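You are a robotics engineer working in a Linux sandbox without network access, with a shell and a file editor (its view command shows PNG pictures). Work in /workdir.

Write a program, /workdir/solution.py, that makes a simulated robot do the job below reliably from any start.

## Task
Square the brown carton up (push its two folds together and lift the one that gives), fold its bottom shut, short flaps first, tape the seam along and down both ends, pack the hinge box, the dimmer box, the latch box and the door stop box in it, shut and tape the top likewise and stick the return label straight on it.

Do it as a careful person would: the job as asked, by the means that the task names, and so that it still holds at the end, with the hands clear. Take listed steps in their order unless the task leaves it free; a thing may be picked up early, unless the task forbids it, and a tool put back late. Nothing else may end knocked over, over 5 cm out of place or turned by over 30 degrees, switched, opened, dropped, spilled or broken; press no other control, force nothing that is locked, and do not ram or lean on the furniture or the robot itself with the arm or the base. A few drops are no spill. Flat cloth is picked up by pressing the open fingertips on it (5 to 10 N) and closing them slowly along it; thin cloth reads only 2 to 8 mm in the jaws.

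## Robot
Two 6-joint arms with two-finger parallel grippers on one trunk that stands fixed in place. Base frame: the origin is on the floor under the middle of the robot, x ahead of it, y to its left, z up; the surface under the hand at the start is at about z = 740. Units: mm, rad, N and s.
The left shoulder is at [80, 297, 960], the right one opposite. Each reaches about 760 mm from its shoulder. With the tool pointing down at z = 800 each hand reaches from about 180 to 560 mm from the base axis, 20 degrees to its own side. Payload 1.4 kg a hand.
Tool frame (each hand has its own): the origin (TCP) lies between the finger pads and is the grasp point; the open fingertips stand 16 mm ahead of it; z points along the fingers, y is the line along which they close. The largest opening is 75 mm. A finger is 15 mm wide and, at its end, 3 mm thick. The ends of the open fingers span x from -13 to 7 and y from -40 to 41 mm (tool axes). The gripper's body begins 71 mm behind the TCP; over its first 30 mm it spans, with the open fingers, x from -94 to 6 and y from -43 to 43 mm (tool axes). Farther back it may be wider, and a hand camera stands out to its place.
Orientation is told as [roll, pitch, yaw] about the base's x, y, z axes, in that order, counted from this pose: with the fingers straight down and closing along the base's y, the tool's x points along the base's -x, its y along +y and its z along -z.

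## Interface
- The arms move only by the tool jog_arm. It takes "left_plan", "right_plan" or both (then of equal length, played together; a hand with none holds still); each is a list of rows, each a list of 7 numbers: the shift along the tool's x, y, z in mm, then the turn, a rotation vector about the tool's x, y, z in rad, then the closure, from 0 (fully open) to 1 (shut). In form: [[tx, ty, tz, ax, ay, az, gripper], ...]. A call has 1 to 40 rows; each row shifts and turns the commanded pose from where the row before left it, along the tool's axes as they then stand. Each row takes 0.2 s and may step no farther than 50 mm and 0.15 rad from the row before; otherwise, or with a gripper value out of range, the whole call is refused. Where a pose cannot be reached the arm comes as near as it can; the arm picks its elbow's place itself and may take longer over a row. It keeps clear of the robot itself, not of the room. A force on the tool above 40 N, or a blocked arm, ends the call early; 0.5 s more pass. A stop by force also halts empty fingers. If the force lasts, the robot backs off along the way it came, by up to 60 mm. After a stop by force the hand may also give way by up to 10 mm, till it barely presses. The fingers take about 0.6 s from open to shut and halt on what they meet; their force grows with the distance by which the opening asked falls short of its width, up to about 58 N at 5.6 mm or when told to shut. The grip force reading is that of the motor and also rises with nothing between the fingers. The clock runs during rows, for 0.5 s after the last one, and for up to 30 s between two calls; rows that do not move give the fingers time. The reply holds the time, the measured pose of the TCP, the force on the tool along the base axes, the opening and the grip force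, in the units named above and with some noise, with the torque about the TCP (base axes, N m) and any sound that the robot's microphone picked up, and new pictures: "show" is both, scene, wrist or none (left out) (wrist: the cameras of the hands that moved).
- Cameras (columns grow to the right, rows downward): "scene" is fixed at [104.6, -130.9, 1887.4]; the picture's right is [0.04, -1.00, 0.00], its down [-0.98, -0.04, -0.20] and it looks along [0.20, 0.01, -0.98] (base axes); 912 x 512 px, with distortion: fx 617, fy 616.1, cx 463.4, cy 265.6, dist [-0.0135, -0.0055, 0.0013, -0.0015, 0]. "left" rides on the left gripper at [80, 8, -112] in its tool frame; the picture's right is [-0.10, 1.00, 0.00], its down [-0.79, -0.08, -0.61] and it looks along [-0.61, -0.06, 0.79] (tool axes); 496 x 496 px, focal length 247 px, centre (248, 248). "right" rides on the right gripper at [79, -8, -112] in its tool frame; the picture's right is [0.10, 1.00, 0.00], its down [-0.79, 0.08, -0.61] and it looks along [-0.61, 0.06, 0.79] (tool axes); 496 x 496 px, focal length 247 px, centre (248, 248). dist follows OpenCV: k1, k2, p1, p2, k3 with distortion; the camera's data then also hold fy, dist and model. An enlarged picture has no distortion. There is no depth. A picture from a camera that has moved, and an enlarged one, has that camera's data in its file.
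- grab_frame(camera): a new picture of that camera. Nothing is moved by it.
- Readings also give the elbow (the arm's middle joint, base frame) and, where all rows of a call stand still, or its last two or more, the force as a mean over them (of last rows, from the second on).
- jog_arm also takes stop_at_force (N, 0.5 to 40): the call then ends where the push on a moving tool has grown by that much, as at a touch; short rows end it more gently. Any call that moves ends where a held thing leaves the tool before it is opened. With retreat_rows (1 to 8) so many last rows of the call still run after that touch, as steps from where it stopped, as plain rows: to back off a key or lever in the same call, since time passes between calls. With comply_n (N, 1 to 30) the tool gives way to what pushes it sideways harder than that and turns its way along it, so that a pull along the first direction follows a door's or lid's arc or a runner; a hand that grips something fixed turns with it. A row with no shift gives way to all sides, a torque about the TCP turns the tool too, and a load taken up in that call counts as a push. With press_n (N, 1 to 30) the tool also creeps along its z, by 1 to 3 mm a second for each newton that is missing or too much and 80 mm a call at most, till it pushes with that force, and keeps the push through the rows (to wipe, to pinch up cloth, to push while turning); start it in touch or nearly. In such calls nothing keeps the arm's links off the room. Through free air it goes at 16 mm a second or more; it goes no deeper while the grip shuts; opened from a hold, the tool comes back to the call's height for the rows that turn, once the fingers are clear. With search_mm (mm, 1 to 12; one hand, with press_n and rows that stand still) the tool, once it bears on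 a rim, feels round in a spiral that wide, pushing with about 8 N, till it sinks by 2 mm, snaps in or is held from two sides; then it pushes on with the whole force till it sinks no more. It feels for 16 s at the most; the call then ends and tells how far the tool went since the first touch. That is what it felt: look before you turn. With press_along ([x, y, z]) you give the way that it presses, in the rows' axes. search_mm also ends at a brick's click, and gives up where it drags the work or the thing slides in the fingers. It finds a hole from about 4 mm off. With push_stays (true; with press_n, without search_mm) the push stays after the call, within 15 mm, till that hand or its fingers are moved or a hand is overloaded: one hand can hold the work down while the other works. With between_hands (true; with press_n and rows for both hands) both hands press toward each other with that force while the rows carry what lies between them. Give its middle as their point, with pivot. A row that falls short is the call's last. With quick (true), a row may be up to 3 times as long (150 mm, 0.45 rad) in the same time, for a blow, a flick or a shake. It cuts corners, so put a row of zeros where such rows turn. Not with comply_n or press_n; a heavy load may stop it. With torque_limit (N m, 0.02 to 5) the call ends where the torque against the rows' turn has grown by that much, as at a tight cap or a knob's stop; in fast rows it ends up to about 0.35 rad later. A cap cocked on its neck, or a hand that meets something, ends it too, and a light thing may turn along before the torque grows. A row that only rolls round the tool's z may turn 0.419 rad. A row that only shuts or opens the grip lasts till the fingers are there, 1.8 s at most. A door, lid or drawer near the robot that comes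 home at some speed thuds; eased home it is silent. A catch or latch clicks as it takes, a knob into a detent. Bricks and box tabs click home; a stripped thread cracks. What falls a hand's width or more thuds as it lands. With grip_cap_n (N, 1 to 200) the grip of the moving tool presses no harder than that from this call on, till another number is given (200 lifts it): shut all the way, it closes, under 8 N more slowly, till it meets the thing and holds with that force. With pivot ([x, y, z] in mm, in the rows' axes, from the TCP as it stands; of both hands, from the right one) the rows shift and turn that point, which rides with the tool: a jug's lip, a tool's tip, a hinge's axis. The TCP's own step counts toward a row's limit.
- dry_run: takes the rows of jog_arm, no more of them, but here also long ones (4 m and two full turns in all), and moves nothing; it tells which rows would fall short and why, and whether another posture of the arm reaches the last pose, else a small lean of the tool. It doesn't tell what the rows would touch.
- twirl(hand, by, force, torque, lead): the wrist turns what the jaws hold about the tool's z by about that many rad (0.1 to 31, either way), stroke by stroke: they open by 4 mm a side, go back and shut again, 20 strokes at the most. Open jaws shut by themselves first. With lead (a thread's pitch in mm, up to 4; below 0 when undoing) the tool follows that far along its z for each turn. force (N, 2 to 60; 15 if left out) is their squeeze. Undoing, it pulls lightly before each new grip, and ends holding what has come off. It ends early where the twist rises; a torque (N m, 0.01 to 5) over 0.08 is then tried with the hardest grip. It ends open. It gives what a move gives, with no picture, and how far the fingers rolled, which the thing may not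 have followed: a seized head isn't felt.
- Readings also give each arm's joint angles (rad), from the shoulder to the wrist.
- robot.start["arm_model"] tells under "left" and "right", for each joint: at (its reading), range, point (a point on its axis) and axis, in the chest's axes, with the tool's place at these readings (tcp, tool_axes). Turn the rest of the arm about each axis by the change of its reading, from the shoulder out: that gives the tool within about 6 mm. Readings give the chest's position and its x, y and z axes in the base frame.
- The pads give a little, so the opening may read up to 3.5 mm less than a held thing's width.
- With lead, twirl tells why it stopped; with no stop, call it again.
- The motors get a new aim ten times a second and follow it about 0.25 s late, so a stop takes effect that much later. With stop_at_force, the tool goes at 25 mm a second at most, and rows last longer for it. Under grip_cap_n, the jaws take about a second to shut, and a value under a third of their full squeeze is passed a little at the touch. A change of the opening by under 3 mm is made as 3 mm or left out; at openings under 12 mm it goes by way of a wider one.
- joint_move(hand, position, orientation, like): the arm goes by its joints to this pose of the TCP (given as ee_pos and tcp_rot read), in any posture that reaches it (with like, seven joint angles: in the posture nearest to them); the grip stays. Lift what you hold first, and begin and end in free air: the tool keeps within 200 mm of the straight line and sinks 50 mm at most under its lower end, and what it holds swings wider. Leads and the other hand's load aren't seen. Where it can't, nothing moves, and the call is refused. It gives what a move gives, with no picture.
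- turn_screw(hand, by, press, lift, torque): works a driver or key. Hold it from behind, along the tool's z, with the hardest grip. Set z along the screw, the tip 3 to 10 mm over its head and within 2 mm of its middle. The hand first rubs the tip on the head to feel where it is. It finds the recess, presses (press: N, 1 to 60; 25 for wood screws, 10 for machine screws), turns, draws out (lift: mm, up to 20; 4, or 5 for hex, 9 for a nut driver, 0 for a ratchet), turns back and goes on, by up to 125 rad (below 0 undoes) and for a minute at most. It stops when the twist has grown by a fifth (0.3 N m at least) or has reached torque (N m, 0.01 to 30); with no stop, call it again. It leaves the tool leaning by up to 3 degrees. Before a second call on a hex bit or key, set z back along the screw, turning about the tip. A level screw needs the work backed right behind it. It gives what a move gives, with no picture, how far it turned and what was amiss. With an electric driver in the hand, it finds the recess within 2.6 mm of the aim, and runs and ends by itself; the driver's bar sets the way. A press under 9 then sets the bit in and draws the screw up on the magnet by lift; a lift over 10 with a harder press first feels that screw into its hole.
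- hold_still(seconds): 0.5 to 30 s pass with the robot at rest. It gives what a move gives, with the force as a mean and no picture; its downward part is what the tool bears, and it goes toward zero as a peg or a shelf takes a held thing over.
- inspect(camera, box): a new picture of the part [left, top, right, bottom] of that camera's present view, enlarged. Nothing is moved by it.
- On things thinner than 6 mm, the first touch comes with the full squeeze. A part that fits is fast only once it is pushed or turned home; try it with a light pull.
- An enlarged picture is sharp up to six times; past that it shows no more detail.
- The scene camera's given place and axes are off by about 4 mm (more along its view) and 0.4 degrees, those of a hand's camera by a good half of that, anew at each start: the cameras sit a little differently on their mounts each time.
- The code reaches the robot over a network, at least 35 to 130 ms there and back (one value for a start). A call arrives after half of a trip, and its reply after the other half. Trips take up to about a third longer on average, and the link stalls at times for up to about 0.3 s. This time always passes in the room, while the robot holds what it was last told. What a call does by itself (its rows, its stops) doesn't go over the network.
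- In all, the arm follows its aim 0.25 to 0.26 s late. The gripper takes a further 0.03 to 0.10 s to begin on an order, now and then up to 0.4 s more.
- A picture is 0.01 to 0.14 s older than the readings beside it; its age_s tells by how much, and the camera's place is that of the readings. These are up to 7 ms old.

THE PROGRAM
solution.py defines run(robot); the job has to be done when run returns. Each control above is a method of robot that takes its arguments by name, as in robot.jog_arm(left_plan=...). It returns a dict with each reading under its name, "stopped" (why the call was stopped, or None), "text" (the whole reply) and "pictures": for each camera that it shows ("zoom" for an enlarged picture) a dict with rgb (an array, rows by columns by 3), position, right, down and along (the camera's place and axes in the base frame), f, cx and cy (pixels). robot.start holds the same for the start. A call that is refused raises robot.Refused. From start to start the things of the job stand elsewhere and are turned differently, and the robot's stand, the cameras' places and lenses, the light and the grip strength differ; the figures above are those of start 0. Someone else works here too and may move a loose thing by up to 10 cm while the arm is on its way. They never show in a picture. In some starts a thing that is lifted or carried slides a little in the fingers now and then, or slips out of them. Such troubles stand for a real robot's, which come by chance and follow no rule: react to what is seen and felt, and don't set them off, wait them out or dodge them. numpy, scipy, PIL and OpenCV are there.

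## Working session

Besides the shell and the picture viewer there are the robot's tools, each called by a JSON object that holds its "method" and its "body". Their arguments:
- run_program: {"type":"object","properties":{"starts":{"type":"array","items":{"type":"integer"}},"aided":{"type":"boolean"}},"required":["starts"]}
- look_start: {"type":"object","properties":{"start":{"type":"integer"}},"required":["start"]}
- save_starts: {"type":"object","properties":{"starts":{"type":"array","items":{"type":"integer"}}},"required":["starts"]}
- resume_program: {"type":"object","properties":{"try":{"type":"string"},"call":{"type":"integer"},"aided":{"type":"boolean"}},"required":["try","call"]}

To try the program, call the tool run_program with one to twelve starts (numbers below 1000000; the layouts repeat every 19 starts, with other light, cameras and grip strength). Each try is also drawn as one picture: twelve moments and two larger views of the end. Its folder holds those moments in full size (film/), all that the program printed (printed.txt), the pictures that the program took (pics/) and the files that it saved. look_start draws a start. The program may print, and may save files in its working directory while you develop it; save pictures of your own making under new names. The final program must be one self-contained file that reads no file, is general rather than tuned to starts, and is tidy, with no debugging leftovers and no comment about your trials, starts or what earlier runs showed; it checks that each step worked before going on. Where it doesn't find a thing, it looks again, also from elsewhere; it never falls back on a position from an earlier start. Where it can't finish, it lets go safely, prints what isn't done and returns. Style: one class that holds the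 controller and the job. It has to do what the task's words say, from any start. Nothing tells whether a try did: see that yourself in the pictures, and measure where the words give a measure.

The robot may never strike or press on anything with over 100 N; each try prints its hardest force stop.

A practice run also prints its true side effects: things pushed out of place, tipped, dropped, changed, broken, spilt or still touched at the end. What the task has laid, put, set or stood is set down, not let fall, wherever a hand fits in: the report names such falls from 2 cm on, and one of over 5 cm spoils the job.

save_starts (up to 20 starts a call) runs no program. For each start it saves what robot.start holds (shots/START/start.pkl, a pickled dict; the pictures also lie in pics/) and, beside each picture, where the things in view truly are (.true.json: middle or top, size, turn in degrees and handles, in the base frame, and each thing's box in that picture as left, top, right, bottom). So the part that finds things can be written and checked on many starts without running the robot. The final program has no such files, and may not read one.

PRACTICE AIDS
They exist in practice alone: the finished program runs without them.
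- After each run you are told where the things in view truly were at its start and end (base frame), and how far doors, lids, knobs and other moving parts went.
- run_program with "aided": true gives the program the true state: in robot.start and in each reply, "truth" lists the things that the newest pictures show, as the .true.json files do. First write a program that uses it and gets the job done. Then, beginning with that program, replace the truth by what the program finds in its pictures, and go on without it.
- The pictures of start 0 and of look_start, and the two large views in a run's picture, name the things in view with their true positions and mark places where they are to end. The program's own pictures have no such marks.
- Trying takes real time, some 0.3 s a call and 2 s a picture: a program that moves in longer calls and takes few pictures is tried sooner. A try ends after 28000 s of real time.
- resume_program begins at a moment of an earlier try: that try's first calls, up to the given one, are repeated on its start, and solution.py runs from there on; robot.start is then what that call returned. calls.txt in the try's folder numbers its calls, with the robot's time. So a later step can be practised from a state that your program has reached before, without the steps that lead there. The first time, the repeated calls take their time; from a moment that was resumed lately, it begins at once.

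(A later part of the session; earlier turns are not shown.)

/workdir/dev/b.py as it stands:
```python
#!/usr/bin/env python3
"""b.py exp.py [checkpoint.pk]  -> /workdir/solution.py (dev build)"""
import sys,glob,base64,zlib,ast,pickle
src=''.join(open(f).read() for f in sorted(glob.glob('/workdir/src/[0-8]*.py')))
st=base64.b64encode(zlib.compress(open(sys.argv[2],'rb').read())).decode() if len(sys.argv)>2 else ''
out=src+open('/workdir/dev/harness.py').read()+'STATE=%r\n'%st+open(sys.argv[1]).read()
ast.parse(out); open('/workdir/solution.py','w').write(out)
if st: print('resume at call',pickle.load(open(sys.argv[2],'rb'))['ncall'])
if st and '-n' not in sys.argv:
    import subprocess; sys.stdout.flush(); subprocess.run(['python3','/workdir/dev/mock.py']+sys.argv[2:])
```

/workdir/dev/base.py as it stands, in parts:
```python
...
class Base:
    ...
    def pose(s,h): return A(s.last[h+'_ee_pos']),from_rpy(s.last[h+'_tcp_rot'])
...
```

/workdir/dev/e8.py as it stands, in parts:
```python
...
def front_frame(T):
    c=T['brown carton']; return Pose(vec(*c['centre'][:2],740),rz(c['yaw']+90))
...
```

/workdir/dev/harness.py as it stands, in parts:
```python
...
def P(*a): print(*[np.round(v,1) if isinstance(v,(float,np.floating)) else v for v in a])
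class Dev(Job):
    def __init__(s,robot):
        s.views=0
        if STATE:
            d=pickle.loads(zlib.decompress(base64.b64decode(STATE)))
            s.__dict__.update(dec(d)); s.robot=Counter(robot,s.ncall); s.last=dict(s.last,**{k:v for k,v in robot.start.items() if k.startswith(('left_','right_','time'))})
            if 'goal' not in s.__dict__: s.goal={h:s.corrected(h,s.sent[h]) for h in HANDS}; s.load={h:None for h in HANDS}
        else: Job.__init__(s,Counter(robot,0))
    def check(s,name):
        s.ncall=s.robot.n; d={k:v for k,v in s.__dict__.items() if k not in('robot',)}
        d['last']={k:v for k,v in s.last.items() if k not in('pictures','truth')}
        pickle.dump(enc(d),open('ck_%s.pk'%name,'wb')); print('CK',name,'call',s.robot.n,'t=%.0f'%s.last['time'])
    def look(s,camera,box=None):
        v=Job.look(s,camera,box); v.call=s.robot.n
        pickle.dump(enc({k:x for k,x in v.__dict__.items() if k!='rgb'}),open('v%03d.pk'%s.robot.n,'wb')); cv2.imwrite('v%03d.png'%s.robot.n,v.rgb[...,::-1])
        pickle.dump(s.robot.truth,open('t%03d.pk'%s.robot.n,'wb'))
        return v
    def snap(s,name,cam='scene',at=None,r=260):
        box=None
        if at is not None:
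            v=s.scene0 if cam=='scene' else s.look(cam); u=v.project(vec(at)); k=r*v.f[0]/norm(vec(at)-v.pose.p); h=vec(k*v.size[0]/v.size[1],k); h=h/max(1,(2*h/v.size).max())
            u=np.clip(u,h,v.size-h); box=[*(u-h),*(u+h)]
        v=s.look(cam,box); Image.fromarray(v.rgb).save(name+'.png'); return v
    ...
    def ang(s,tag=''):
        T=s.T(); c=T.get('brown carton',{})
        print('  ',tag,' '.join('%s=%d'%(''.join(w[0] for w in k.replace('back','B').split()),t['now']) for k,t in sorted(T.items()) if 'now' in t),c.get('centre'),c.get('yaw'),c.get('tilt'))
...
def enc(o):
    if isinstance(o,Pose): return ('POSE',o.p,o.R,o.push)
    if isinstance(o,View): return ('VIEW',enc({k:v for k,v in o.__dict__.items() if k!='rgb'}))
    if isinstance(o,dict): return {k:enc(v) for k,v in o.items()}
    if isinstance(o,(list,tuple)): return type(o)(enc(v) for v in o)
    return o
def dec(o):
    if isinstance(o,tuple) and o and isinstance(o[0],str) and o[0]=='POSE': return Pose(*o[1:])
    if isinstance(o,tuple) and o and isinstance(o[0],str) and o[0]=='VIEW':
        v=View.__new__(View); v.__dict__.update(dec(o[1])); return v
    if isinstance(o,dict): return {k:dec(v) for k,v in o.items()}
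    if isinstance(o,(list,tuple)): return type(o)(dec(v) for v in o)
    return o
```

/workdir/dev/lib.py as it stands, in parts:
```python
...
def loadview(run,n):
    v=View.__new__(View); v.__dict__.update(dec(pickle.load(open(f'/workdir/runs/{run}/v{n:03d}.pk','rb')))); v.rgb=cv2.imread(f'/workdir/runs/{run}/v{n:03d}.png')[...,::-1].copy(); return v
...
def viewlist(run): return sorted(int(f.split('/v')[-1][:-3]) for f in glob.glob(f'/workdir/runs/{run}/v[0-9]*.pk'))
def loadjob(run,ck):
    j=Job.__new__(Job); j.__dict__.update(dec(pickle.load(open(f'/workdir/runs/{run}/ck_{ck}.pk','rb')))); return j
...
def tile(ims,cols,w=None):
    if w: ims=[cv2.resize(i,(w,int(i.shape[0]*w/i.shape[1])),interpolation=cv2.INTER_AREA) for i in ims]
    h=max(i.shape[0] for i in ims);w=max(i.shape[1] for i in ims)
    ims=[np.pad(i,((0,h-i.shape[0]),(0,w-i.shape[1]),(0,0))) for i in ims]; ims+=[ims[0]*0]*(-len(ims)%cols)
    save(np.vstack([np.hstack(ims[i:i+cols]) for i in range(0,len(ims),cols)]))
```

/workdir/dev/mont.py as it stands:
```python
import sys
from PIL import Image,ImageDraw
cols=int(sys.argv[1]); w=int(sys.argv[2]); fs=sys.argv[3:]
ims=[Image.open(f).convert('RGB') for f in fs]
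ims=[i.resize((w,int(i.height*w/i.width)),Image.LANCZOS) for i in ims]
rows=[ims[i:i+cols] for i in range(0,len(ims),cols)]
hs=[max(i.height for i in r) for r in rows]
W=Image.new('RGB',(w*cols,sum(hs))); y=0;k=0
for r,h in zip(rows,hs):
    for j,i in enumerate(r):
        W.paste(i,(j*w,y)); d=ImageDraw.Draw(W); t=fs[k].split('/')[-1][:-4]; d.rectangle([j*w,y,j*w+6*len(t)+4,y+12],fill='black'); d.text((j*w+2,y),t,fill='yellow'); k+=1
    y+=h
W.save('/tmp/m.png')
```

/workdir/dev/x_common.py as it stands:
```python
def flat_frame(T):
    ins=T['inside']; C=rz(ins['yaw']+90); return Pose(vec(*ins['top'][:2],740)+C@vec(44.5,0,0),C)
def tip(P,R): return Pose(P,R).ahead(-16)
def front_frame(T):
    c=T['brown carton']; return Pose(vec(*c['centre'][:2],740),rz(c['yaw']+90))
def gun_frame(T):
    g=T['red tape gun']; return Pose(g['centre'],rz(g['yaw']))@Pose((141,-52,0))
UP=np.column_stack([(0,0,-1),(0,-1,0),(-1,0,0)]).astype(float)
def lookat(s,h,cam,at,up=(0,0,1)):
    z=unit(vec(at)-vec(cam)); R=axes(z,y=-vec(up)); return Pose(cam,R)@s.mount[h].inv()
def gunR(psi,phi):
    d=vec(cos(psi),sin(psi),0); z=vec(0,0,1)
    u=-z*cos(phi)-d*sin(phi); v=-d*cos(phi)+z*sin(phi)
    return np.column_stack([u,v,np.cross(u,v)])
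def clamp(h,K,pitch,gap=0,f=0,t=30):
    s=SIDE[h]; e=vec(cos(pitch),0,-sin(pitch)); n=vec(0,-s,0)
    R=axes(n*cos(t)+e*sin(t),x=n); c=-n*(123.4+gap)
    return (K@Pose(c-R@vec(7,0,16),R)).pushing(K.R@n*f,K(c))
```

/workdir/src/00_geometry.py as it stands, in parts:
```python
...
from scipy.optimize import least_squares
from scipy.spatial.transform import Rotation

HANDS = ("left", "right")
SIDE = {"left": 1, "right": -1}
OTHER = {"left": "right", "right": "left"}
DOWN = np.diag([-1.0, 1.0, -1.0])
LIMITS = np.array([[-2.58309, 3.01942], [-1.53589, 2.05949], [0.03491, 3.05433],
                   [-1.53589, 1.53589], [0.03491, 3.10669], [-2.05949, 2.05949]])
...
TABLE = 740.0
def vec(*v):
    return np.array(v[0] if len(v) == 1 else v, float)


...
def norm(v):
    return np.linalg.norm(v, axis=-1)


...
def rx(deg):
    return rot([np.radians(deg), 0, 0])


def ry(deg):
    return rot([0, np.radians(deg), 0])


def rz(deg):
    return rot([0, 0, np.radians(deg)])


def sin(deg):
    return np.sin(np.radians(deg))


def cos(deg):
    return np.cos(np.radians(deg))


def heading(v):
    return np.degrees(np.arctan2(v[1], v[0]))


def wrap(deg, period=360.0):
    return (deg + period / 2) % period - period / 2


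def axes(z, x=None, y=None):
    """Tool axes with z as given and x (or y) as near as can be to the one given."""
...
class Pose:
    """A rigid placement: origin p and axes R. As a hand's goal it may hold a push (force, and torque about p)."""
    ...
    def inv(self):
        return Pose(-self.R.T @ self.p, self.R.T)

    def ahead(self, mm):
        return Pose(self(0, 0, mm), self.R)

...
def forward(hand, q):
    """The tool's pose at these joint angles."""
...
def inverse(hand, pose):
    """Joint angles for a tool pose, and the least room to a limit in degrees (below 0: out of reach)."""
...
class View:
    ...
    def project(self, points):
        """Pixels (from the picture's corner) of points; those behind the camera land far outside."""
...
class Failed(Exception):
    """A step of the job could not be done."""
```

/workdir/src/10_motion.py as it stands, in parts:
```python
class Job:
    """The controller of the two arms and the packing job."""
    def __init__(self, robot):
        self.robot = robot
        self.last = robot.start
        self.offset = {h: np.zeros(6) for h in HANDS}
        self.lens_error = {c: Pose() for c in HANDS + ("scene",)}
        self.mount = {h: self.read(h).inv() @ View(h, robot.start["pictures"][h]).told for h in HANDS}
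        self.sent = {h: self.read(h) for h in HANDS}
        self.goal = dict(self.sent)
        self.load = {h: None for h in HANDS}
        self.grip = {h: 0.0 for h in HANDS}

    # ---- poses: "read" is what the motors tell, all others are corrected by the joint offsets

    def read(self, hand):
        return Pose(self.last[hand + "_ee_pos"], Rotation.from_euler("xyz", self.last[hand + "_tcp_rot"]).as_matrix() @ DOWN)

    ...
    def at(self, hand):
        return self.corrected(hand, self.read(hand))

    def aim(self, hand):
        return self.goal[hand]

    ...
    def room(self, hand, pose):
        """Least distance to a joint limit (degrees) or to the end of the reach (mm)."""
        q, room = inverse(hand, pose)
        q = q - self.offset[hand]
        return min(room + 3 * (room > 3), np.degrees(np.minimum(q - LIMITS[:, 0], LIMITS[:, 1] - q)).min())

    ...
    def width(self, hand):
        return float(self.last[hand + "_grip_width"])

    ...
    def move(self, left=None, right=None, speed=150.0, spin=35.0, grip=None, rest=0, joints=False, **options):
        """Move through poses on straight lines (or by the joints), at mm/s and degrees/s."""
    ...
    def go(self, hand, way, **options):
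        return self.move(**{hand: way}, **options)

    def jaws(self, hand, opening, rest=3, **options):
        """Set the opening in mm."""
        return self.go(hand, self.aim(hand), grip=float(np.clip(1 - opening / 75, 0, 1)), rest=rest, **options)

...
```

{"method": "resume_program", "body": {"try": "020_start8", "call": 59, "aided": true}}

```text
start 8: the program ran to its end; ended at 107 s after 19 calls; force stops 0; side effects: none; picture: runs/029_start8/film.png
truly, at the start (base frame, mm): brown carton middle [353.0, 120.0, 742.0], turned -89.0 degrees; hinge box middle [352.0, 436.0, 754.0], turned -103.0 degrees; brown carton inside top [308.0, 119.0, 828.0], turned -89.0 degrees; dimmer box middle [543.0, 418.0, 759.0], turned -9.0 degrees; latch box middle [405.0, 316.0, 756.0], turned 115.0 degrees; door stop box middle [550.0, 297.0, 757.0], turned -1.0 degrees; return label middle [464.0, -403.0, 815.0], turned -89.0 degrees; brown carton back bottom flap middle [262.0, -52.0, 752.0], turned to 0.0 degrees (shut 90.0, open 0.0); brown carton back wall middle [356.0, -50.0, 752.0], turned to 178.0 degrees (shut 90.0, open 0.0); brown carton front bottom flap middle [259.0, 118.0, 742.0], turned to 0.0 degrees (shut 90.0, open 0.0); brown carton left bottom flap middle [262.0, 153.0, 749.0], turned to 0.0 degrees (shut 90.0, open 0.0); brown carton back top flap middle [450.0, -48.0, 752.0], turned to 0.0 degrees (shut 90.0, open 0.0); brown carton left wall middle [352.0, 155.0, 749.0], turned to 2.0 degrees (shut 90.0, open 0.0); brown carton front top flap middle [447.0, 122.0, 742.0], turned to 0.0 degrees (shut 90.0, open 0.0); brown carton left top flap middle [442.0, 157.0, 749.0], turned to 0.0 degrees (shut 90.0, open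 0.0); red tape gun middle [379.0, -271.0, 769.0], turned 3.0 degrees
truly, at the end (base frame, mm): brown carton middle [318.0, 113.0, 742.0], turned -84.0 degrees; hinge box middle [352.0, 436.0, 754.0], turned -103.0 degrees; brown carton inside top [273.0, 108.0, 828.0], turned -84.0 degrees; dimmer box middle [543.0, 418.0, 759.0], turned -9.0 degrees; latch box middle [405.0, 316.0, 756.0], turned 115.0 degrees; door stop box middle [550.0, 297.0, 757.0], turned -1.0 degrees; return label middle [464.0, -403.0, 815.0], turned -89.0 degrees; brown carton left wall middle [311.0, 174.0, 805.0], turned to 45.2 degrees (shut 90.0, open 0.0); brown carton left top flap middle [401.0, 183.0, 806.0], turned to -0.5 degrees (shut 90.0, open 0.0); brown carton right wall middle [337.0, -68.0, 803.0], turned to 45.2 degrees (shut 90.0, open 0.0); brown carton back wall middle [330.0, -6.0, 866.0], turned to 134.8 degrees (shut 90.0, open 0.0); brown carton right top flap middle [426.0, -58.0, 803.0], turned to 0.4 degrees (shut 90.0, open 0.0); brown carton right bottom flap middle [247.0, -77.0, 803.0], turned to -0.0 degrees (shut 90.0, open 0.0); brown carton left bottom flap middle [222.0, 164.0, 805.0], turned to 0.0 degrees (shut 90.0, open 0.0); brown carton back top flap middle [424.0, 3.0, 865.0], turned to 1.5 degrees (shut 90.0, open 0.0); red tape gun middle [379.0, -271.0, 769.0], turned 3.0 degrees
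truly, parts that move: brown carton back bottom flap turns from 90 (shut) to 0 (open) degrees: 0 at the start, 0 to 0.1 on the way, 0.1 at the end; brown carton back wall turns from 90 (shut) to 0 (open) degrees: 178 at the start, 91.2 to 178 on the way, 134.8 at the end; brown carton front bottom flap turns from 90 (shut) to 0 (open) degrees: 0 at the start, 0 to 0.4 on the way, 0.4 at the end; brown carton left bottom flap turns from 90 (shut) to 0 (open) degrees: 0 at the start, 0 to 0 on the way, 0 at the end; brown carton back top flap turns from 90 (shut) to 0 (open) degrees: 0 at the start, 0 to 1.5 on the way, 1.5 at the end; brown carton left wall turns from 90 (shut) to 0 (open) degrees: 2 at the start, 2 to 88.8 on the way, 45.2 at the end; brown carton front top flap turns from 90 (shut) to 0 (open) degrees: 0 at the start, 0 to 4.7 on the way, 4.7 at the end; brown carton left top flap turns from 90 (shut) to 0 (open) degrees: 0 at the start, -0.5 to 0 on the way, -0.5 at the end
touch | l [341. 187. 842.] e[0.3 0.6 0.7] F[1. 0. 1.] w64.2 | r [352. -95. 842.] e[ 1.  -0.5  0.7] F[1. 1. 1.] w63.7
    Bbf=0 Btf=0 Bw=96 lbf=0 ltf=0 lw=83 rbf=0 rtf=0 rw=83 [347.0, 56.0, 742.0] -88.0 0
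sq9 | l [337. 182. 843.] e[-3.5 -3.1  1.8] F[-2.  6.  0.] w63.9 | r [349. -91. 842.] e[-1.3  2.3  1.3] F[ 1. -5. -1.] w63.7
    Bbf=0 Btf=0 Bw=92 lbf=0 ltf=0 lw=87 rbf=0 rtf=0 rw=87 [352.0, 48.0, 742.0] -84.0 0
lift | l [336. 182. 855.] e[-4.7 -3.6 -0.8] F[ 0.  5. -1.] w64.2 | r [349. -91. 858.] e[-1.3  2.5  1.6] F[ 1. -5. -2.] w63.7
    Bbf=0 Btf=0 Bw=91 lbf=0 ltf=0 lw=88 rbf=0 rtf=0 rw=88 [348.0, 45.0, 742.0] -86.0 0
sq12 | l [336. 181. 854.] e[-5.3 -4.6 13.1] F[0. 8. 3.] w63.7 | r [350. -91. 843.] e[-0.6  2.4  1.4] F[ 1. -9.  0.] w63.7
    Bbf=0 Btf=0 Bw=91 lbf=0 ltf=0 lw=88 rbf=0 rtf=0 rw=88 [350.0, 45.0, 742.0] -85.0 0
lift | l [334. 181. 858.] e[-6.9 -4.8  1.9] F[ 0.  7. -3.] w63.9 | r [351. -91. 855.] e[-0.2  2.6 -0.8] F[ 1. -7. -2.] w63.7
    Bbf=0 Btf=0 Bw=92 lbf=0 ltf=0 lw=87 rbf=0 rtf=0 rw=87 [347.0, 47.0, 744.0] -85.0 1
sq16 | l [324. 169. 852.] e[-16.5 -17.   10.4] F[1. 1. 1.] w64.2 | r [336. -77. 847.] e[-14.8  16.3   5.8] F[ 0. -2.  0.] w63.7
    Bbf=0 Bw=122 fbf=0 ftf=1 lbf=0 ltf=0 lw=57 rbf=0 rtf=0 rw=57 [351.0, 61.0, 786.0] -76.0 22
lift | l [321. 168. 864.] e[-19.6 -17.2   7.3] F[ 0. -0. -2.] w63.9 | r [335. -77. 861.] e[-15.8  16.9   4.8] F[ 0. -1. -2.] w63.7
    Bbf=0 Bw=122 fbf=0 lbf=0 ltf=0 lw=57 rbf=0 rtf=0 rw=57 [349.0, 60.0, 789.0] -76.0 23
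lift | l [319. 165. 931.] e[-22.3 -20.4   4.8] F[ 1.  1. -2.] w64.2 | r [327. -73. 933.] e[-23.6  20.8   6.8] F[-0. -0. -1.] w63.7
    Bbf=0 Btf=0 Bw=123 lbf=0 ltf=0 lw=57 rbf=0 rtf=0 rw=57 [337.0, 55.0, 807.0] -76.0 30
turn | l [360. 163. 942.] e[ 16.6 -22.8  50.6] F[-2.  2. 14.] w63.2 | r [364. -71. 945.] e[10.4 22.3 53.4] F[-4. -5. 11.] w62.8
    Bbf=0 Btf=0 Bw=99 ftf=4 lbf=0 ltf=0 lw=80 rbf=0 rtf=0 rw=80 [325.0, 67.0, 745.0] -85.0 4
down | l [363. 163. 941.] e[ 18.8 -22.7  64.3] F[-4.  2. 20.] w62.6 | r [366. -72. 945.] e[12.6 21.2 68.1] F[-6. -8. 16.] w62.1
    Bbf=0 Btf=0 Bw=100 ftf=4 lbf=0 ltf=0 lw=79 rbf=0 rtf=0 rw=79 [325.0, 67.0, 746.0] -85.0 5
    Btf=1 Bw=134 lbf=0 ltf=0 lw=45 rbf=0 rtf=0 rw=45 [318.0, 113.0, 742.0] -84.0 0
CK stand call 78 t=107
```

```bash
cd /workdir; cat > src/05_space.py <<'E'

class Block:
    """A box-shaped obstacle: the pose of its middle and its size."""

    def __init__(self, pose, size):
        self.pose, self.size = pose, vec(size)


def chain(a, b, count):
    """Balls (x, y, z, radius) in a row."""
    return np.linspace(a, b, count)


FINGER = np.vstack([chain((4, 1.5, 13, 3), (3, 3, -6, 4), 4), chain((-5, 1.5, 13, 3), (-17, 3, -6, 4), 4),
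                    chain((1, 5, -16, 6), (-3, 11, -50, 11), 4), chain((-28, 5, -16, 6), (-84, 11, -52, 11), 6),
                    chain((-18, 8, -32, 9), (-44, 11, -50, 11), 2)])
PALM = np.vstack([chain((-80, y, -76, 19), (0, y, -76, 19), 4) for y in (-28, 0, 28)]
                 + [chain((-44, 0, -108, 31), (-44, 0, -166, 34), 3), chain((0, 0, -122, 9), (66, 0, -122, 9), 5),
                    [(89, 0, -122, 23)]])


def placed(pose, balls):
    return np.c_[pose(balls[:, :3]), balls[:, 3]]


def arm_balls(hand, q, opening, held=None):
    """Balls that cover the fingers, the hand, the arm and what it holds."""
    tool = forward(hand, q)
    finger = FINGER + (0, opening / 2, 0, 0)
    out, up = vec(np.cos(q[0]), -SIDE[hand] * np.sin(q[0]), 0), vec(0, 0, 1)
    fore = q[1] + q[2] - np.pi / 2
    along, over = [(out * np.cos(a) - up * np.sin(a)) for a in (fore + q[3], fore + q[3] - np.pi / 2)]
    shoulder = vec(60, 300 * SIDE[hand], 960) + 20 * out
    elbow = shoulder + 264 * (out * np.sin(q[1]) + up * np.cos(q[1]))
    wrist = tool(-44, 0, -166.25)
    joint = wrist - 74 * along
    return np.vstack([placed(tool, np.vstack([finger, finger * (1, -1, 1, 1), PALM] + ([] if held is None else [held]))),
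                      [np.r_[wrist + 45 * over, 38], np.r_[wrist - 40 * along + 35 * over, 32]],
                      chain(np.r_[joint, 42], np.r_[joint - 245 * (out * np.cos(fore) - up * np.sin(fore)), 44], 6),
                      chain(np.r_[elbow, 52], np.r_[0.5 * (elbow + shoulder), 46], 3)])


def distance(balls, blocks):
    """The least gap between balls and blocks."""
    if not blocks:
        return 999.0
    local = (balls[None, :, :3] - vec([b.pose.p for b in blocks])[:, None]) @ vec([b.pose.R for b in blocks])
    beyond = np.abs(local) - vec([b.size for b in blocks])[:, None] / 2
    return (norm(np.maximum(beyond, 0)) + np.minimum(beyond.max(2), 0) - balls[:, 3]).min()


def ball_distance(a, b):
    return (cdist(a[:, :3], b[:, :3]) - a[:, 3:] - b[:, 3]).min()


E
sed -i 's/^from scipy.spatial.transform import Rotation/from scipy.spatial.distance import cdist\nfrom scipy.spatial.transform import Rotation/' src/00_geometry.py
cat > /tmp/g.py <<'E'
exec(open('/workdir/dev/lib.py').read())
ims=[]
for run,ck in (('022_start8','up'),('026_start8','stand'),('020_start8','sq'),('017_start8','a90')):
    j=loadjob(run,ck); v=[v for v in [loadview(run,n) for n in viewlist(run) if n<=j.ncall] if v.name=='scene'][-1]; im=v.rgb.copy()
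    for h in HANDS:
        B=arm_balls(h,inverse(h,j.at(h))[0],j.width(h))
        for b in B: u=v.project(b[:3]); cv2.circle(im,tuple(np.int32(u)),int(b[3]*v.f[0]/norm(b[:3]-v.pose.p)),(0,255,255),1,cv2.LINE_AA)
    ims.append(cv2.addWeighted(im,.5,v.rgb,.5,0))
tile(ims,2,760)
E
python3 /tmp/g.py
```

```text
(no output)
```

View /tmp/m.png

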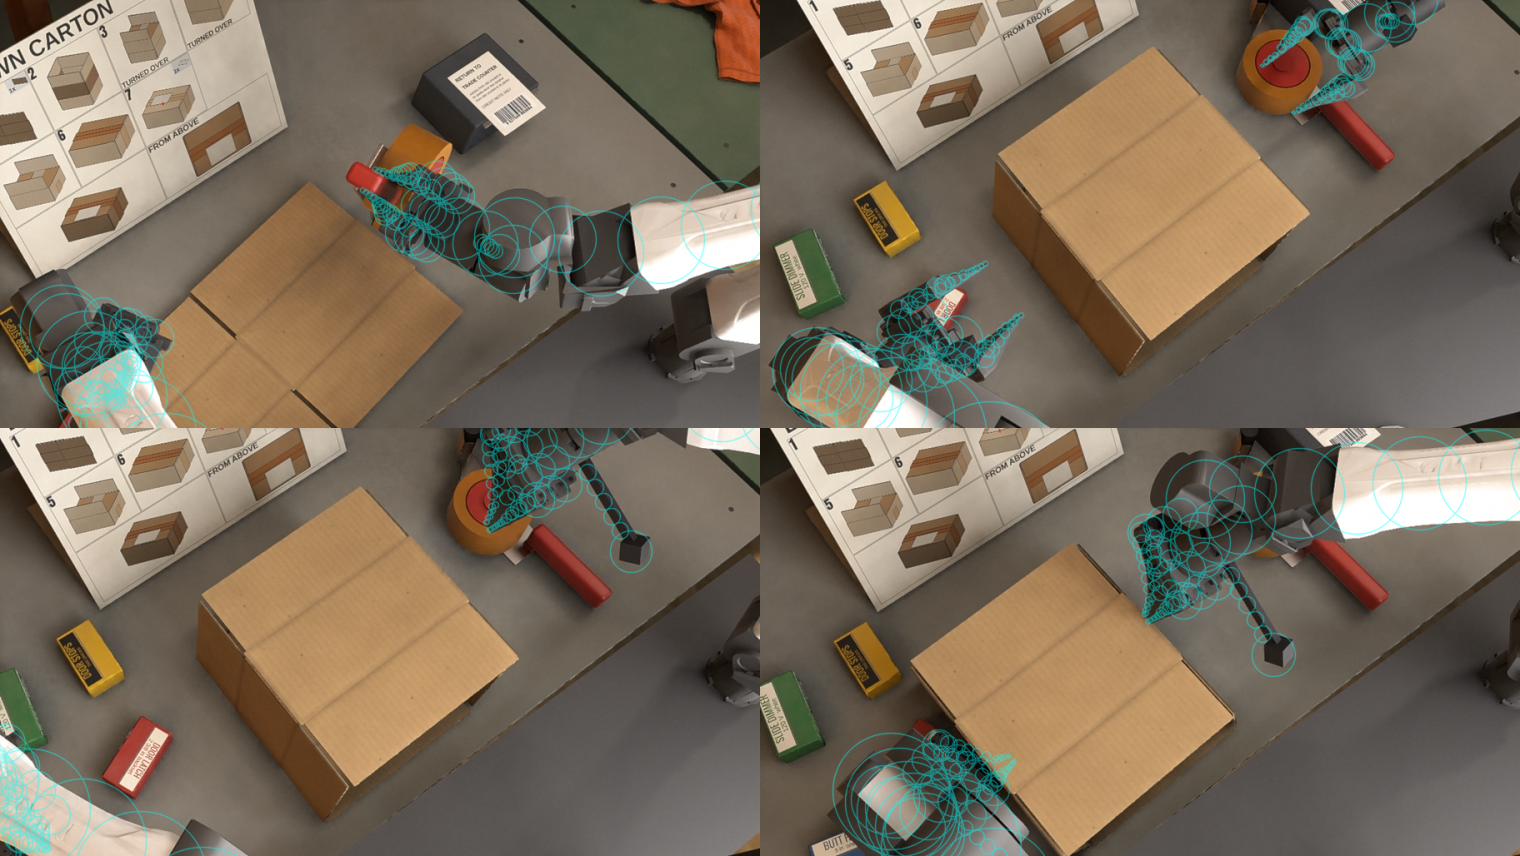

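```bash
cd /workdir; python3 - <<'E'
s=open('src/05_space.py').read()
s=s.replace("np.r_[wrist + 45 * over, 38]","np.r_[wrist + 50 * over, 42]")
s+='''class Carton:
    """The carton: the pose of its middle (x across, y along the seam, z toward the upper end), how square it is
    (90 degrees) and how far its flaps are folded in, in the order +y, -y (short), +x, -x (long)."""

    WIDTH, LENGTH, BOARD, FLAP, SHORT, LONG = 174.0, 243.2, 3.5, 85.0, 47.0, 50.5
    HALF = vec(WIDTH + BOARD, LENGTH + BOARD, 2 * LONG + BOARD) / 2

    def __init__(self, pose, square=90.0, upper=(0, 0, 0, 0), lower=(0, 0, 0, 0)):
        self.pose, self.square, self.upper, self.lower = pose, square, vec(upper), vec(lower)

    def wall(self, k):
        """The pose of a wall's middle (x outward), its width and half its height."""
        side = 1 - 2 * (k % 2)
        if k < 2:
            return self.pose @ Pose((0, side * self.LENGTH / 2, 0), rz(self.square - 90 + side * 90)), self.WIDTH, self.SHORT
        middle = side * self.WIDTH / 2 * vec(sin(self.square), -cos(self.square), 0)
        return self.pose @ Pose(middle, rz(90 - side * 90)), self.LENGTH, self.LONG

    def flap(self, k, end=1, angle=None):
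        """The pose of a flap's hinge: x out of its outer face, z from the hinge to its edge."""
        wall, _, half = self.wall(k)
        angle = (self.upper if end > 0 else self.lower)[k] if angle is None else angle
        return wall @ Pose((0, 0, end * half), rx(90 - 90 * end) @ ry(-angle))

    def blocks(self):
        """The four walls, the upper flaps and the lower flaps."""
        walls = [self.wall(k) for k in range(4)]
        return ([Block(pose, (self.BOARD, width, 2 * half)) for pose, width, half in walls]
                + [Block(self.flap(k, end).ahead(self.FLAP / 2), (self.BOARD, 160 if k < 2 else 240, self.FLAP))
                   for end in (1, -1) for k in range(4)])


'''
open('src/05_space.py','w').write(s)
s=open('src/10_motion.py').read()
s=s.replace("""        self.grip = {h: 0.0 for h in HANDS}
""","""        self.grip = {h: 0.0 for h in HANDS}
        self.held = {h: None for h in HANDS}
        self.things = {}
        self.carton = None
""")
open('src/10_motion.py','w').write(s)
s=open('dev/harness.py').read()
s=s.replace("""        else: Job.__init__""","""            if 'things' not in s.__dict__: s.things={}; s.carton=None; s.held={h:None for h in HANDS}
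        else: Job.__init__""")
s=s.replace("""    if isinstance(o,View): return ('VIEW'""","""    if isinstance(o,(Block,Carton)): return ('OBJ',type(o).__name__,enc(o.__dict__))
    if isinstance(o,View): return ('VIEW'""")
s=s.replace("""def dec(o):
""","""def dec(o):
    if isinstance(o,tuple) and o and isinstance(o[0],str) and o[0]=='OBJ':
        v=object.__new__(globals()[o[1]]); v.__dict__.update(dec(o[2])); return v
""")
open('dev/harness.py','w').write(s)
E
cat > src/12_planning.py <<'E'
    # ---- keeping clear of things

    def blocks(self, *without):
        found = {"table": [Block(Pose((0, 0, TABLE - 50)), (4000, 4000, 100))],
                 "trunk": [Block(Pose((-20, 0, 885)), (360, 820, 30)), Block(Pose((-50, 0, 1400)), (70, 70, 1000))],
                 "carton": self.carton.blocks() if self.carton else [], **self.things}
        return [block for name, blocks in found.items() if name not in without for block in blocks]

    def balls(self, hand, pose=None, opening=None):
        q = pose if isinstance(pose, np.ndarray) else inverse(hand, pose or self.aim(hand))[0]
        if opening is None:
            opening = max(self.width(hand), 75 * (1 - self.grip[hand]))
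        return arm_balls(hand, q, opening, self.held[hand])

    def rate(self, hand, way, blocks, opening=None, other=None, enough=15.0, beat=-999.0):
        """The least of joint room (degrees) and clearance (mm) along a way."""
        worst = enough
        for pose in way:
            worst = min(worst, self.room(hand, pose))
            if worst <= beat:
                return worst
        for pose in way:
            balls = self.balls(hand, pose, opening)
            worst = min(worst, distance(balls, blocks), 999 if other is None else ball_distance(balls, other) - 10)
            if worst <= beat:
                break
        return worst

    def choose(self, hand, make, options, blocks, opening=None, other=None, enough=15.0, least=0.0, what="the work"):
        """The first of the options whose way is rated high enough, or else the best."""
        best, rating = None, -999.0
        for option in options:
            this = self.rate(hand, make(*option), blocks, opening, other, enough, rating)
            if this > rating:
                best, rating = option, this
            if rating >= enough:
                break
        if rating < least:
            raise Failed("the %s hand has no room for %s" % (hand, what))
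        return best

    def route(self, hand, goal, blocks, opening=None):
        """Joint angles to pass through on a free way to the goal (two random trees, then short cuts)."""
        other = self.balls(OTHER[hand])
        ends = [inverse(hand, pose)[0] for pose in (self.aim(hand), goal)]
        low, high = LIMITS[:, 0] + self.offset[hand] + 0.04, LIMITS[:, 1] + self.offset[hand] - 0.04

        def gap(balls):
            return min(distance(balls, blocks), ball_distance(balls, other) - 10)

        end_balls = [self.balls(hand, q, opening) for q in ends]
        end_gaps = [gap(balls) - 2 for balls in end_balls]

        def free(a, b):
            t = 0.0
            while t < 1:
                balls = self.balls(hand, a + t * (b - a), opening)
                needed = min([20.0] + [g + 0.1 * norm(balls - e).max() for g, e in zip(end_gaps, end_balls)])
                spare = gap(balls) - needed
                if spare < 0:
                    return False
                t += (0.8 * spare + 6) / (100 * norm(self.balls(hand, a + (t + 0.01) * (b - a), opening) - balls).max() + 1e-6)
            return True

        if free(*ends):
            return ends[1:]
        random = np.random.default_rng(0)
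        trees = [[[q]] for q in ends]
        for attempt in range(1500):
            own, far = trees[attempt % 2], trees[1 - attempt % 2]
            wish = ends[0] + random.uniform(0, 1, 6) * (ends[1] - ends[0]) + random.normal(0, 0.3 + attempt / 2000, 6)
            branch = min(own, key=lambda b: norm(b[-1] - wish))
            step = np.clip(wish, low, high) - branch[-1]
            q = branch[-1] + step * min(1.0, random.uniform(0.1, 0.9) / norm(step))
            if not free(q, branch[-1]):
                continue
            own.append(branch + [q])
            meeting = min(far, key=lambda b: norm(b[-1] - q))
            if free(q, meeting[-1]):
                path = (own[-1] + meeting[::-1])[::1 - 2 * (attempt % 2)]
                for _ in range(40):
                    i, j = sorted(random.choice(len(path) - 1, 2, replace=False))
                    a, b = [path[k] + random.uniform() * (path[k + 1] - path[k]) for k in (i, j)]
                    if free(a, b):
                        path = path[:i + 1] + [a, b] + path[j + 1:]
                corners = [0]
                while corners[-1] < len(path) - 1:
                    i = corners[-1]
                    corners.append(next(j for j in range(len(path) - 1, i, -1) if j == i + 1 or free(path[i], path[j])))
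                return [path[i] for i in corners[1:]]
        raise Failed("no free way for the %s arm" % hand)

    def travel(self, hand, goal, opening=None, blocks=None, speed=220.0):
        """Bring a hand to a pose through free air, around what stands in the way."""
        widest = None if opening is None else max(opening, self.width(hand))
        way = [forward(hand, q) for q in self.route(hand, goal, self.blocks() if blocks is None else blocks, widest)]
        if not self.go(hand, [pose for pose in way for _ in range(2)], joints=True, speed=speed, spin=40,
                       grip=None if opening is None else 1 - opening / 75):
            raise Failed("the %s arm met something on its way" % hand)

E
cat >> dev/x_common.py <<'E'
def true_things(s):
    T=s.T()
    for n,t in T.items():
        if n.endswith('box') or n in('red tape gun',): s.things[n]=[Block(Pose(t['centre'],rz(t['yaw'])),t['size'])]
    if 'return label' in T:
        t=T['return label']; s.things['feeder']=[Block(Pose(t['centre'],rz(t['yaw']+90))@Pose((15,0,-37)),(145,120,76))]
    s.things['card']=[Block(Pose((708,42,873),ry(25)),(10,300,300))]
def true_carton(T):
    g=lambda n:vec(T[n]['centre'])
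    return Carton(front_frame(T)@Pose((0,-87*cos(T['left wall']['now']),1.75+87*sin(T['left wall']['now'])),ry(-90)),T['left wall']['now'])
import itertools
E
cat dev/x_common.py > dev/e8.py; cat >> dev/e8.py <<'E'
def run(robot):
    s=Dev(robot); s.look('scene'); s.look('left'); true_things(s); s.look('scene'); true_things(s); T=s.T(); T.setdefault('left wall',T['right wall']); s.carton=c=true_carton(T); F=front_frame(T)
    h='left'; edge=F.inv()(c.flap(2)(0,0,70)); P('#',edge); L=np.hypot(256,174)
    def pose(y,head,flip,p0,tilt,back=0):
        a=34.2+tilt; x=0 if a<90 else -L*cos(a); pitch=np.interp(tilt,[0,p0,60,90],[p0,p0,55,65])
        R=F.R@ry(pitch)@rz(head)@axes((1,0,0),y=(0,0,flip)); return Pose(F(edge[0]+x+np.interp(tilt,[0,56],[0,25]),edge[1]+y,1.75+L*sin(a)),R).ahead(-5-back)
    make=lambda *o:[pose(*o,0,40)]+[pose(*o,t) for t in (0,20,40,56,75,90)]
    for hh in HANDS:
      for p0 in (15,25,35):
        try:
            o=s.choose(hh,make,itertools.product((0,40,-40),(0,-20,20,-40,40),(1,-1),(p0,)),s.blocks('carton'),30,least=-50); print('#',hh,o,s.rate(hh,make(*o),s.blocks('carton'),30),[round(s.room(hh,p)) for p in make(*o)])
        except Failed as e: print('#',e)
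E
python3 dev/b.py dev/e8.py runs/020_start8/ck_sq.pk; grep -o '"name": "leaflet"[^}]*' shots/*/pics/*.true.json | awk '!s[substr($0,1,9)]++' | cut -c1-220
```

```text
resume at call 59
# [-120.5  -17.6  174.9]
# left (40, 0, 1, 15) -9.347026056002164 [15, 12, 17, 23, 15, 22, 25]
# left (0, 0, 1, 25) 5.590015590757957 [23, 22, 22, 21, 13, 18, 20]
# left (0, -20, 1, 35) 15.0 [35, 33, 40, 45, 37, 40, 41]
# right (-40, 0, -1, 15) -9.347026056002164 [10, 10, 15, 25, 15, 17, 16]
# right (-40, 0, -1, 25) 5.541912158091918 [20, 20, 20, 25, 15, 17, 16]
# right (0, 20, -1, 35) 15.0 [35, 38, 39, 44, 39, 38, 36]
mock: 0 s
shots/18/pics/000_left.true.json:"name": "leaflet", "centre": [475.0, -476.0, 873.0], "size": [420.0, 193.0, 265.0], "yaw": -133.0, "tilt": 0, "foot_top_z": [740.0, 1005.0]
```

```bash
cd /workdir; sed -i 's/Block(Pose((708,42,873),ry(25)),(10,300,300))/Block(Pose((675,42,873),ry(25)),(10,420,300))/' dev/x_common.py; python3 - <<'E'
s=open('dev/e8.py').read()
s=open('dev/x_common.py').read()+s[s.index('def run'):s.index("    for hh in HANDS")]+"""    o=(0,-10,1,27); g=lambda *a:pose(*o,*a)
    def rep(t): s.rep(t,[h]); s.snap(t,at=F(0,0,130),r=300); s.ang()
    s.travel('right',Pose((330,-280,1000),rz(60)@ry(-30)@DOWN))
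    s.travel(h,g(0,45),34); s.go(h,g(0),speed=60,rest=1); s.snap('pre',h); s.jaws(h,0); rep('shut')
    s.go(h,[g(t) for t in (10,20,30)],speed=80,rest=1); rep('t30')
    s.go(h,[g(t) for t in (40,50,56)],speed=80,rest=1); rep('t56')
    s.go(h,[g(t) for t in (60,65,70,75)],speed=80,rest=1); rep('t75'); s.jaws(h,14)
    s.go(h,[g(t) for t in (80,85,90)],speed=80,rest=1); rep('t90'); s.jaws(h,40); s.go(h,g(90,60)); rep('off')
    s.check('stand')
"""
open('dev/e8.py','w').write(s)
E
python3 dev/b.py dev/e8.py runs/020_start8/ck_sq.pk
```

```text
resume at call 59
# [-120.5  -17.6  174.9]
mock: 21 s
```

{"method": "resume_program", "body": {"try": "020_start8", "call": 59, "aided": true}}

```text
start 8: the program ran to its end; ended at 100 s after 21 calls; force stops 0; side effects: none; picture: runs/030_start8/film.png
truly, at the start (base frame, mm): brown carton middle [353.0, 120.0, 742.0], turned -89.0 degrees; hinge box middle [352.0, 436.0, 754.0], turned -103.0 degrees; brown carton inside top [308.0, 119.0, 828.0], turned -89.0 degrees; dimmer box middle [543.0, 418.0, 759.0], turned -9.0 degrees; latch box middle [405.0, 316.0, 756.0], turned 115.0 degrees; door stop box middle [550.0, 297.0, 757.0], turned -1.0 degrees; return label middle [464.0, -403.0, 815.0], turned -89.0 degrees; brown carton back bottom flap middle [262.0, -52.0, 752.0], turned to 0.0 degrees (shut 90.0, open 0.0); brown carton back wall middle [356.0, -50.0, 752.0], turned to 178.0 degrees (shut 90.0, open 0.0); brown carton front bottom flap middle [259.0, 118.0, 742.0], turned to 0.0 degrees (shut 90.0, open 0.0); brown carton left bottom flap middle [262.0, 153.0, 749.0], turned to 0.0 degrees (shut 90.0, open 0.0); brown carton back top flap middle [450.0, -48.0, 752.0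], turned to 0.0 degrees (shut 90.0, open 0.0); brown carton left wall middle [352.0, 155.0, 749.0], turned to 2.0 degrees (shut 90.0, open 0.0); brown carton front top flap middle [447.0, 122.0, 742.0], turned to 0.0 degrees (shut 90.0, open 0.0); brown carton left top flap middle [442.0, 157.0, 749.0], turned to 0.0 degrees (shut 90.0, open 0.0); red tape gun middle [379.0, -271.0, 769.0], turned 3.0 degrees
truly, at the end (base frame, mm): brown carton middle [327.0, 61.0, 876.0], turned -88.0 degrees; hinge box middle [352.0, 436.0, 754.0], turned -103.0 degrees; brown carton inside top [414.0, 64.0, 921.0], turned -88.0 degrees; dimmer box middle [543.0, 418.0, 759.0], turned -9.0 degrees; latch box middle [405.0, 316.0, 756.0], turned 115.0 degrees; door stop box middle [550.0, 297.0, 757.0], turned -1.0 degrees; return label middle [464.0, -403.0, 815.0], turned -89.0 degrees; brown carton front bottom flap middle [327.0, 61.0, 970.0], turned to -0.6 degrees (shut 90.0, open 0.0); brown carton back bottom flap middle [499.0, 42.0, 970.0], turned to 1.3 degrees (shut 90.0, open 0.0); brown carton right bottom flap middle [417.0, -70.0, 966.0], turned to -0.0 degrees (shut 90.0, open 0.0); brown carton left bottom flap middle [409.0, 173.0, 966.0], turned to -0.0 degrees (shut 90.0, open 0.0); brown carton back wall middle [500.0, 42.0, 876.0], turned to 98.6 degrees (shut 90.0, open 0.0); brown carton right wall middle [417.0, -70.0, 876.0], turned to 81.4 degrees (shut 90.0, open 0.0); brown carton left wall middle [409.0, 173.0, 876.0], turned to 81.4 degrees (shut 90.0, open 0.0); red tape gun middle [379.0, -271.0, 769.0], turned 3.0 degrees; brown carton front top flap middle [328.0, 61.0, 783.0], turned to 1.0 degrees (shut 90.0, open 0.0)
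truly, parts that move: brown carton back bottom flap turns from 90 (shut) to 0 (open) degrees: 0 at the start, -17.6 to 8.5 on the way, 1.3 at the end; brown carton back wall turns from 90 (shut) to 0 (open) degrees: 178 at the start, 95.1 to 178 on the way, 98.6 at the end; brown carton front bottom flap turns from 90 (shut) to 0 (open) degrees: 0 at the start, -0.7 to 0.1 on the way, -0.6 at the end; brown carton left bottom flap turns from 90 (shut) to 0 (open) degrees: 0 at the start, 0 to 0 on the way, -0 at the end; brown carton back top flap turns from 90 (shut) to 0 (open) degrees: 0 at the start, 0 to 0 on the way, 0 at the end; brown carton left wall turns from 90 (shut) to 0 (open) degrees: 2 at the start, 2 to 84.9 on the way, 81.4 at the end; brown carton front top flap turns from 90 (shut) to 0 (open) degrees: 0 at the start, 0 to 1 on the way, 1 at the end; brown carton left top flap turns from 90 (shut) to 0 (open) degrees: 0 at the start, 0 to 0 on the way, -0 at the end
# [-120.5  -17.6  174.9]
shut | l [228.  38. 937.] e[ 5.4  2.6 19.2] F[ 0. -0.  4.] w3.2
    Bbf=-17 Btf=0 Bw=95 fbf=0 lbf=0 lw=84 rbf=0 rw=84 [353.0, 61.0, 742.0] -86.0 0
t30 | l [ 236.   35. 1016.] e[-0.5 -0.9 -6.6] F[ 1. -0. -3.] w2.8
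    Bbf=-9 Btf=0 Bw=97 fbf=0 lbf=0 lw=82 rbf=0 rw=82 [294.0, 60.0, 798.0] -88.0 19
t56 | l [ 250.   36. 1055.] e[-0.5  0.3  0.3] F[-1.  2. -2.] w2.8
    Bbf=-6 Btf=0 Bw=98 fbf=0 lbf=0 lw=81 rbf=0 rw=81 [211.0, 57.0, 835.0] -88.0 44
t75 | l [ 352.   41. 1045.] e[0.2 1.5 6.2] F[-2.  2.  0.] w2.8
    Bbf=8 Btf=0 Bw=97 fbf=0 lbf=0 lw=82 rbf=0 rw=82 [251.0, 58.0, 863.0] -88.0 67
t90 | l [ 426.   41. 1007.] e[ 2.3 -1.2  4.8] F[-6.  6. -4.] w13.8
    Bbf=2 Btf=0 Bw=98 fbf=0 lbf=0 lw=81 rbf=0 rtf=0 rw=81 [278.0, 59.0, 873.0] -88.0 78
off | l [ 400.   50. 1053.] e[ 0.9 -1.  -2.9] F[ 7. -6.  5.] w39.8
    Bbf=1 Bw=98 fbf=0 ftf=1 lbf=0 lw=81 rbf=0 rw=81 [327.0, 61.0, 876.0] -88.0 90
CK stand call 80 t=100
```

```bash
cd /workdir/runs/030_start8; python3 ../../dev/mont.py 3 450 shut.png t30.png t56.png t75.png t90.png off.png
```

```text
(no output)
```

View /tmp/m.png

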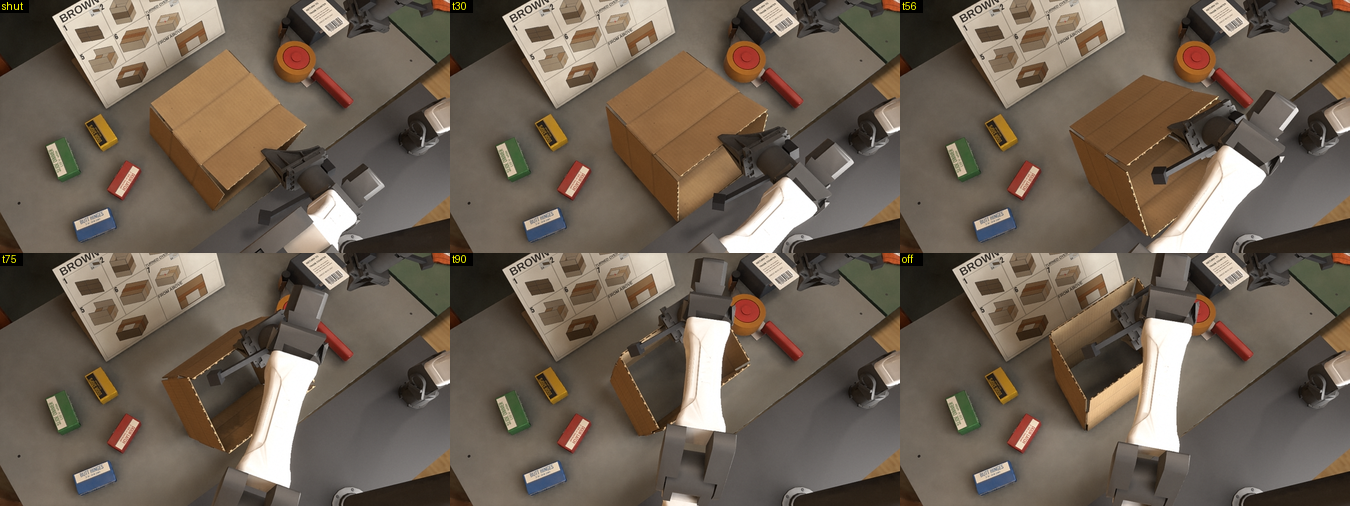

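```bash
cd /workdir; python3 - <<'E'
s=open('src/12_planning.py').read()
s=s.replace('''        """The least of joint room (degrees) and clearance (mm) along a way."""''','''        """The least of joint room (degrees) and clearance (mm) along a way. Blocks may be given pose by pose."""''')
s=s.replace("""        for pose in way:
            balls = self.balls(hand, pose, opening)
            worst = min(worst, distance(balls, blocks), 999 if other is None else ball_distance(balls, other) - 10)
""","""        for i, pose in enumerate(way):
            balls = self.balls(hand, pose, opening)
            if touching:
                balls = balls[norm(balls[:, :3] - pose(0, 0, 16)) > touching]
            worst = min(worst, distance(balls, blocks[i] if isinstance(blocks[0], list) else blocks),
                        999 if other is None else ball_distance(balls, other) - 10)
""")
s=s.replace("other=None, enough=15.0, beat=-999.0","other=None, touching=0, enough=15.0, beat=-999.0").replace("other=None, enough=15.0, least","other=None, touching=0, enough=15.0, least").replace("other, enough, rating","other, touching, enough, rating")
open('src/12_planning.py','w').write(s)
E
cat >> dev/x_common.py <<'E'
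def standing(s):
    T={}
    for cam in ('scene','left','right'):
        s.look(cam); T.update(s.T())
        if all(k in T for k in ('left wall','right wall','brown carton','back wall')): break
    g=lambda n:vec(T[n]['centre'])
    if 'left wall' in T and 'right wall' in T: y=g('left wall')-g('right wall'); c=(g('left wall')+g('right wall'))/2; yaw=wrap(heading(y)-90,180)
    else: c=(g('brown carton')+g('back wall'))/2; yaw=wrap(T['brown carton']['yaw']+90,180)
    sq=T['left wall']['now'] if 'left wall' in T else 180-T['back wall']['now']
    s.carton.pose=Pose(c,rz(yaw)); s.carton.square=sq; return s.carton
def tool(h,yaw,pitch,lean,spin):
    k=SIDE[h]; return rz(-k*yaw)@ry(-pitch)@rx(-k*lean)@DOWN@rz(k*spin)
E
cat dev/x_common.py > dev/e9.py; cat >> dev/e9.py <<'E'
def run(robot):
    s=Dev(robot); c=standing(s); R={}
    def at(k,a,Rt,r=55,out=0): return Pose(c.flap(k,1,a)(5+out,0,r),Rt).ahead(-14)
    for h,k in (('left',0),('right',1)):
        A=(0,45,90,120); B=[]
        for a in A: c.upper[:2]=a; B.append(s.blocks())
        c.upper[:2]=0
        mk=lambda *o:[at(k,a,tool(h,*o)) for a in A]
        o=s.choose(h,mk,itertools.product((30,45,60,15),(25,35,15,45),(0,10,20,-10),(0,30,-30,60,-60,90,-90)),B,0,touching=35,least=-9); R[h]=tool(h,*o); print('#',o,s.rate(h,mk(*o),B,0,None,35))
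        s.travel(h,at(k,0,R[h],55,25),0)
    def both(A,**o): return dict(left=[at(0,a,R['left'],**o) for a in A],right=[at(1,a,R['right'],**o) for a in A])
    def rep(t): s.rep(t); s.look('scene'); s.ang()
    s.move(**both([0]),speed=60); rep('0')
    s.move(**both(range(0,46,15)),speed=50,rest=2); rep('45'); s.snap('a45',at=c.pose.p)
    s.move(**both(range(45,91,15)),speed=50,rest=2); rep('90'); s.snap('a90','left')
    s.move(**both(range(90,-1,-15)),speed=50,rest=2); rep('rel')
    s.move(**both(range(0,121,15)),speed=50,rest=2); rep('120'); s.snap('a120','left')
    s.move(**both(range(120,-1,-15)),speed=50,rest=2); rep('rel'); s.snap('rel','left')
    s.check('short')
E
python3 dev/b.py dev/e9.py runs/030_start8/ck_stand.pk
```

```text
resume at call 80
# (45, 35, 10, -30) 7.814309256507807
# (60, 15, 0, 30) 7.472613842196495
mock: 23 s
```

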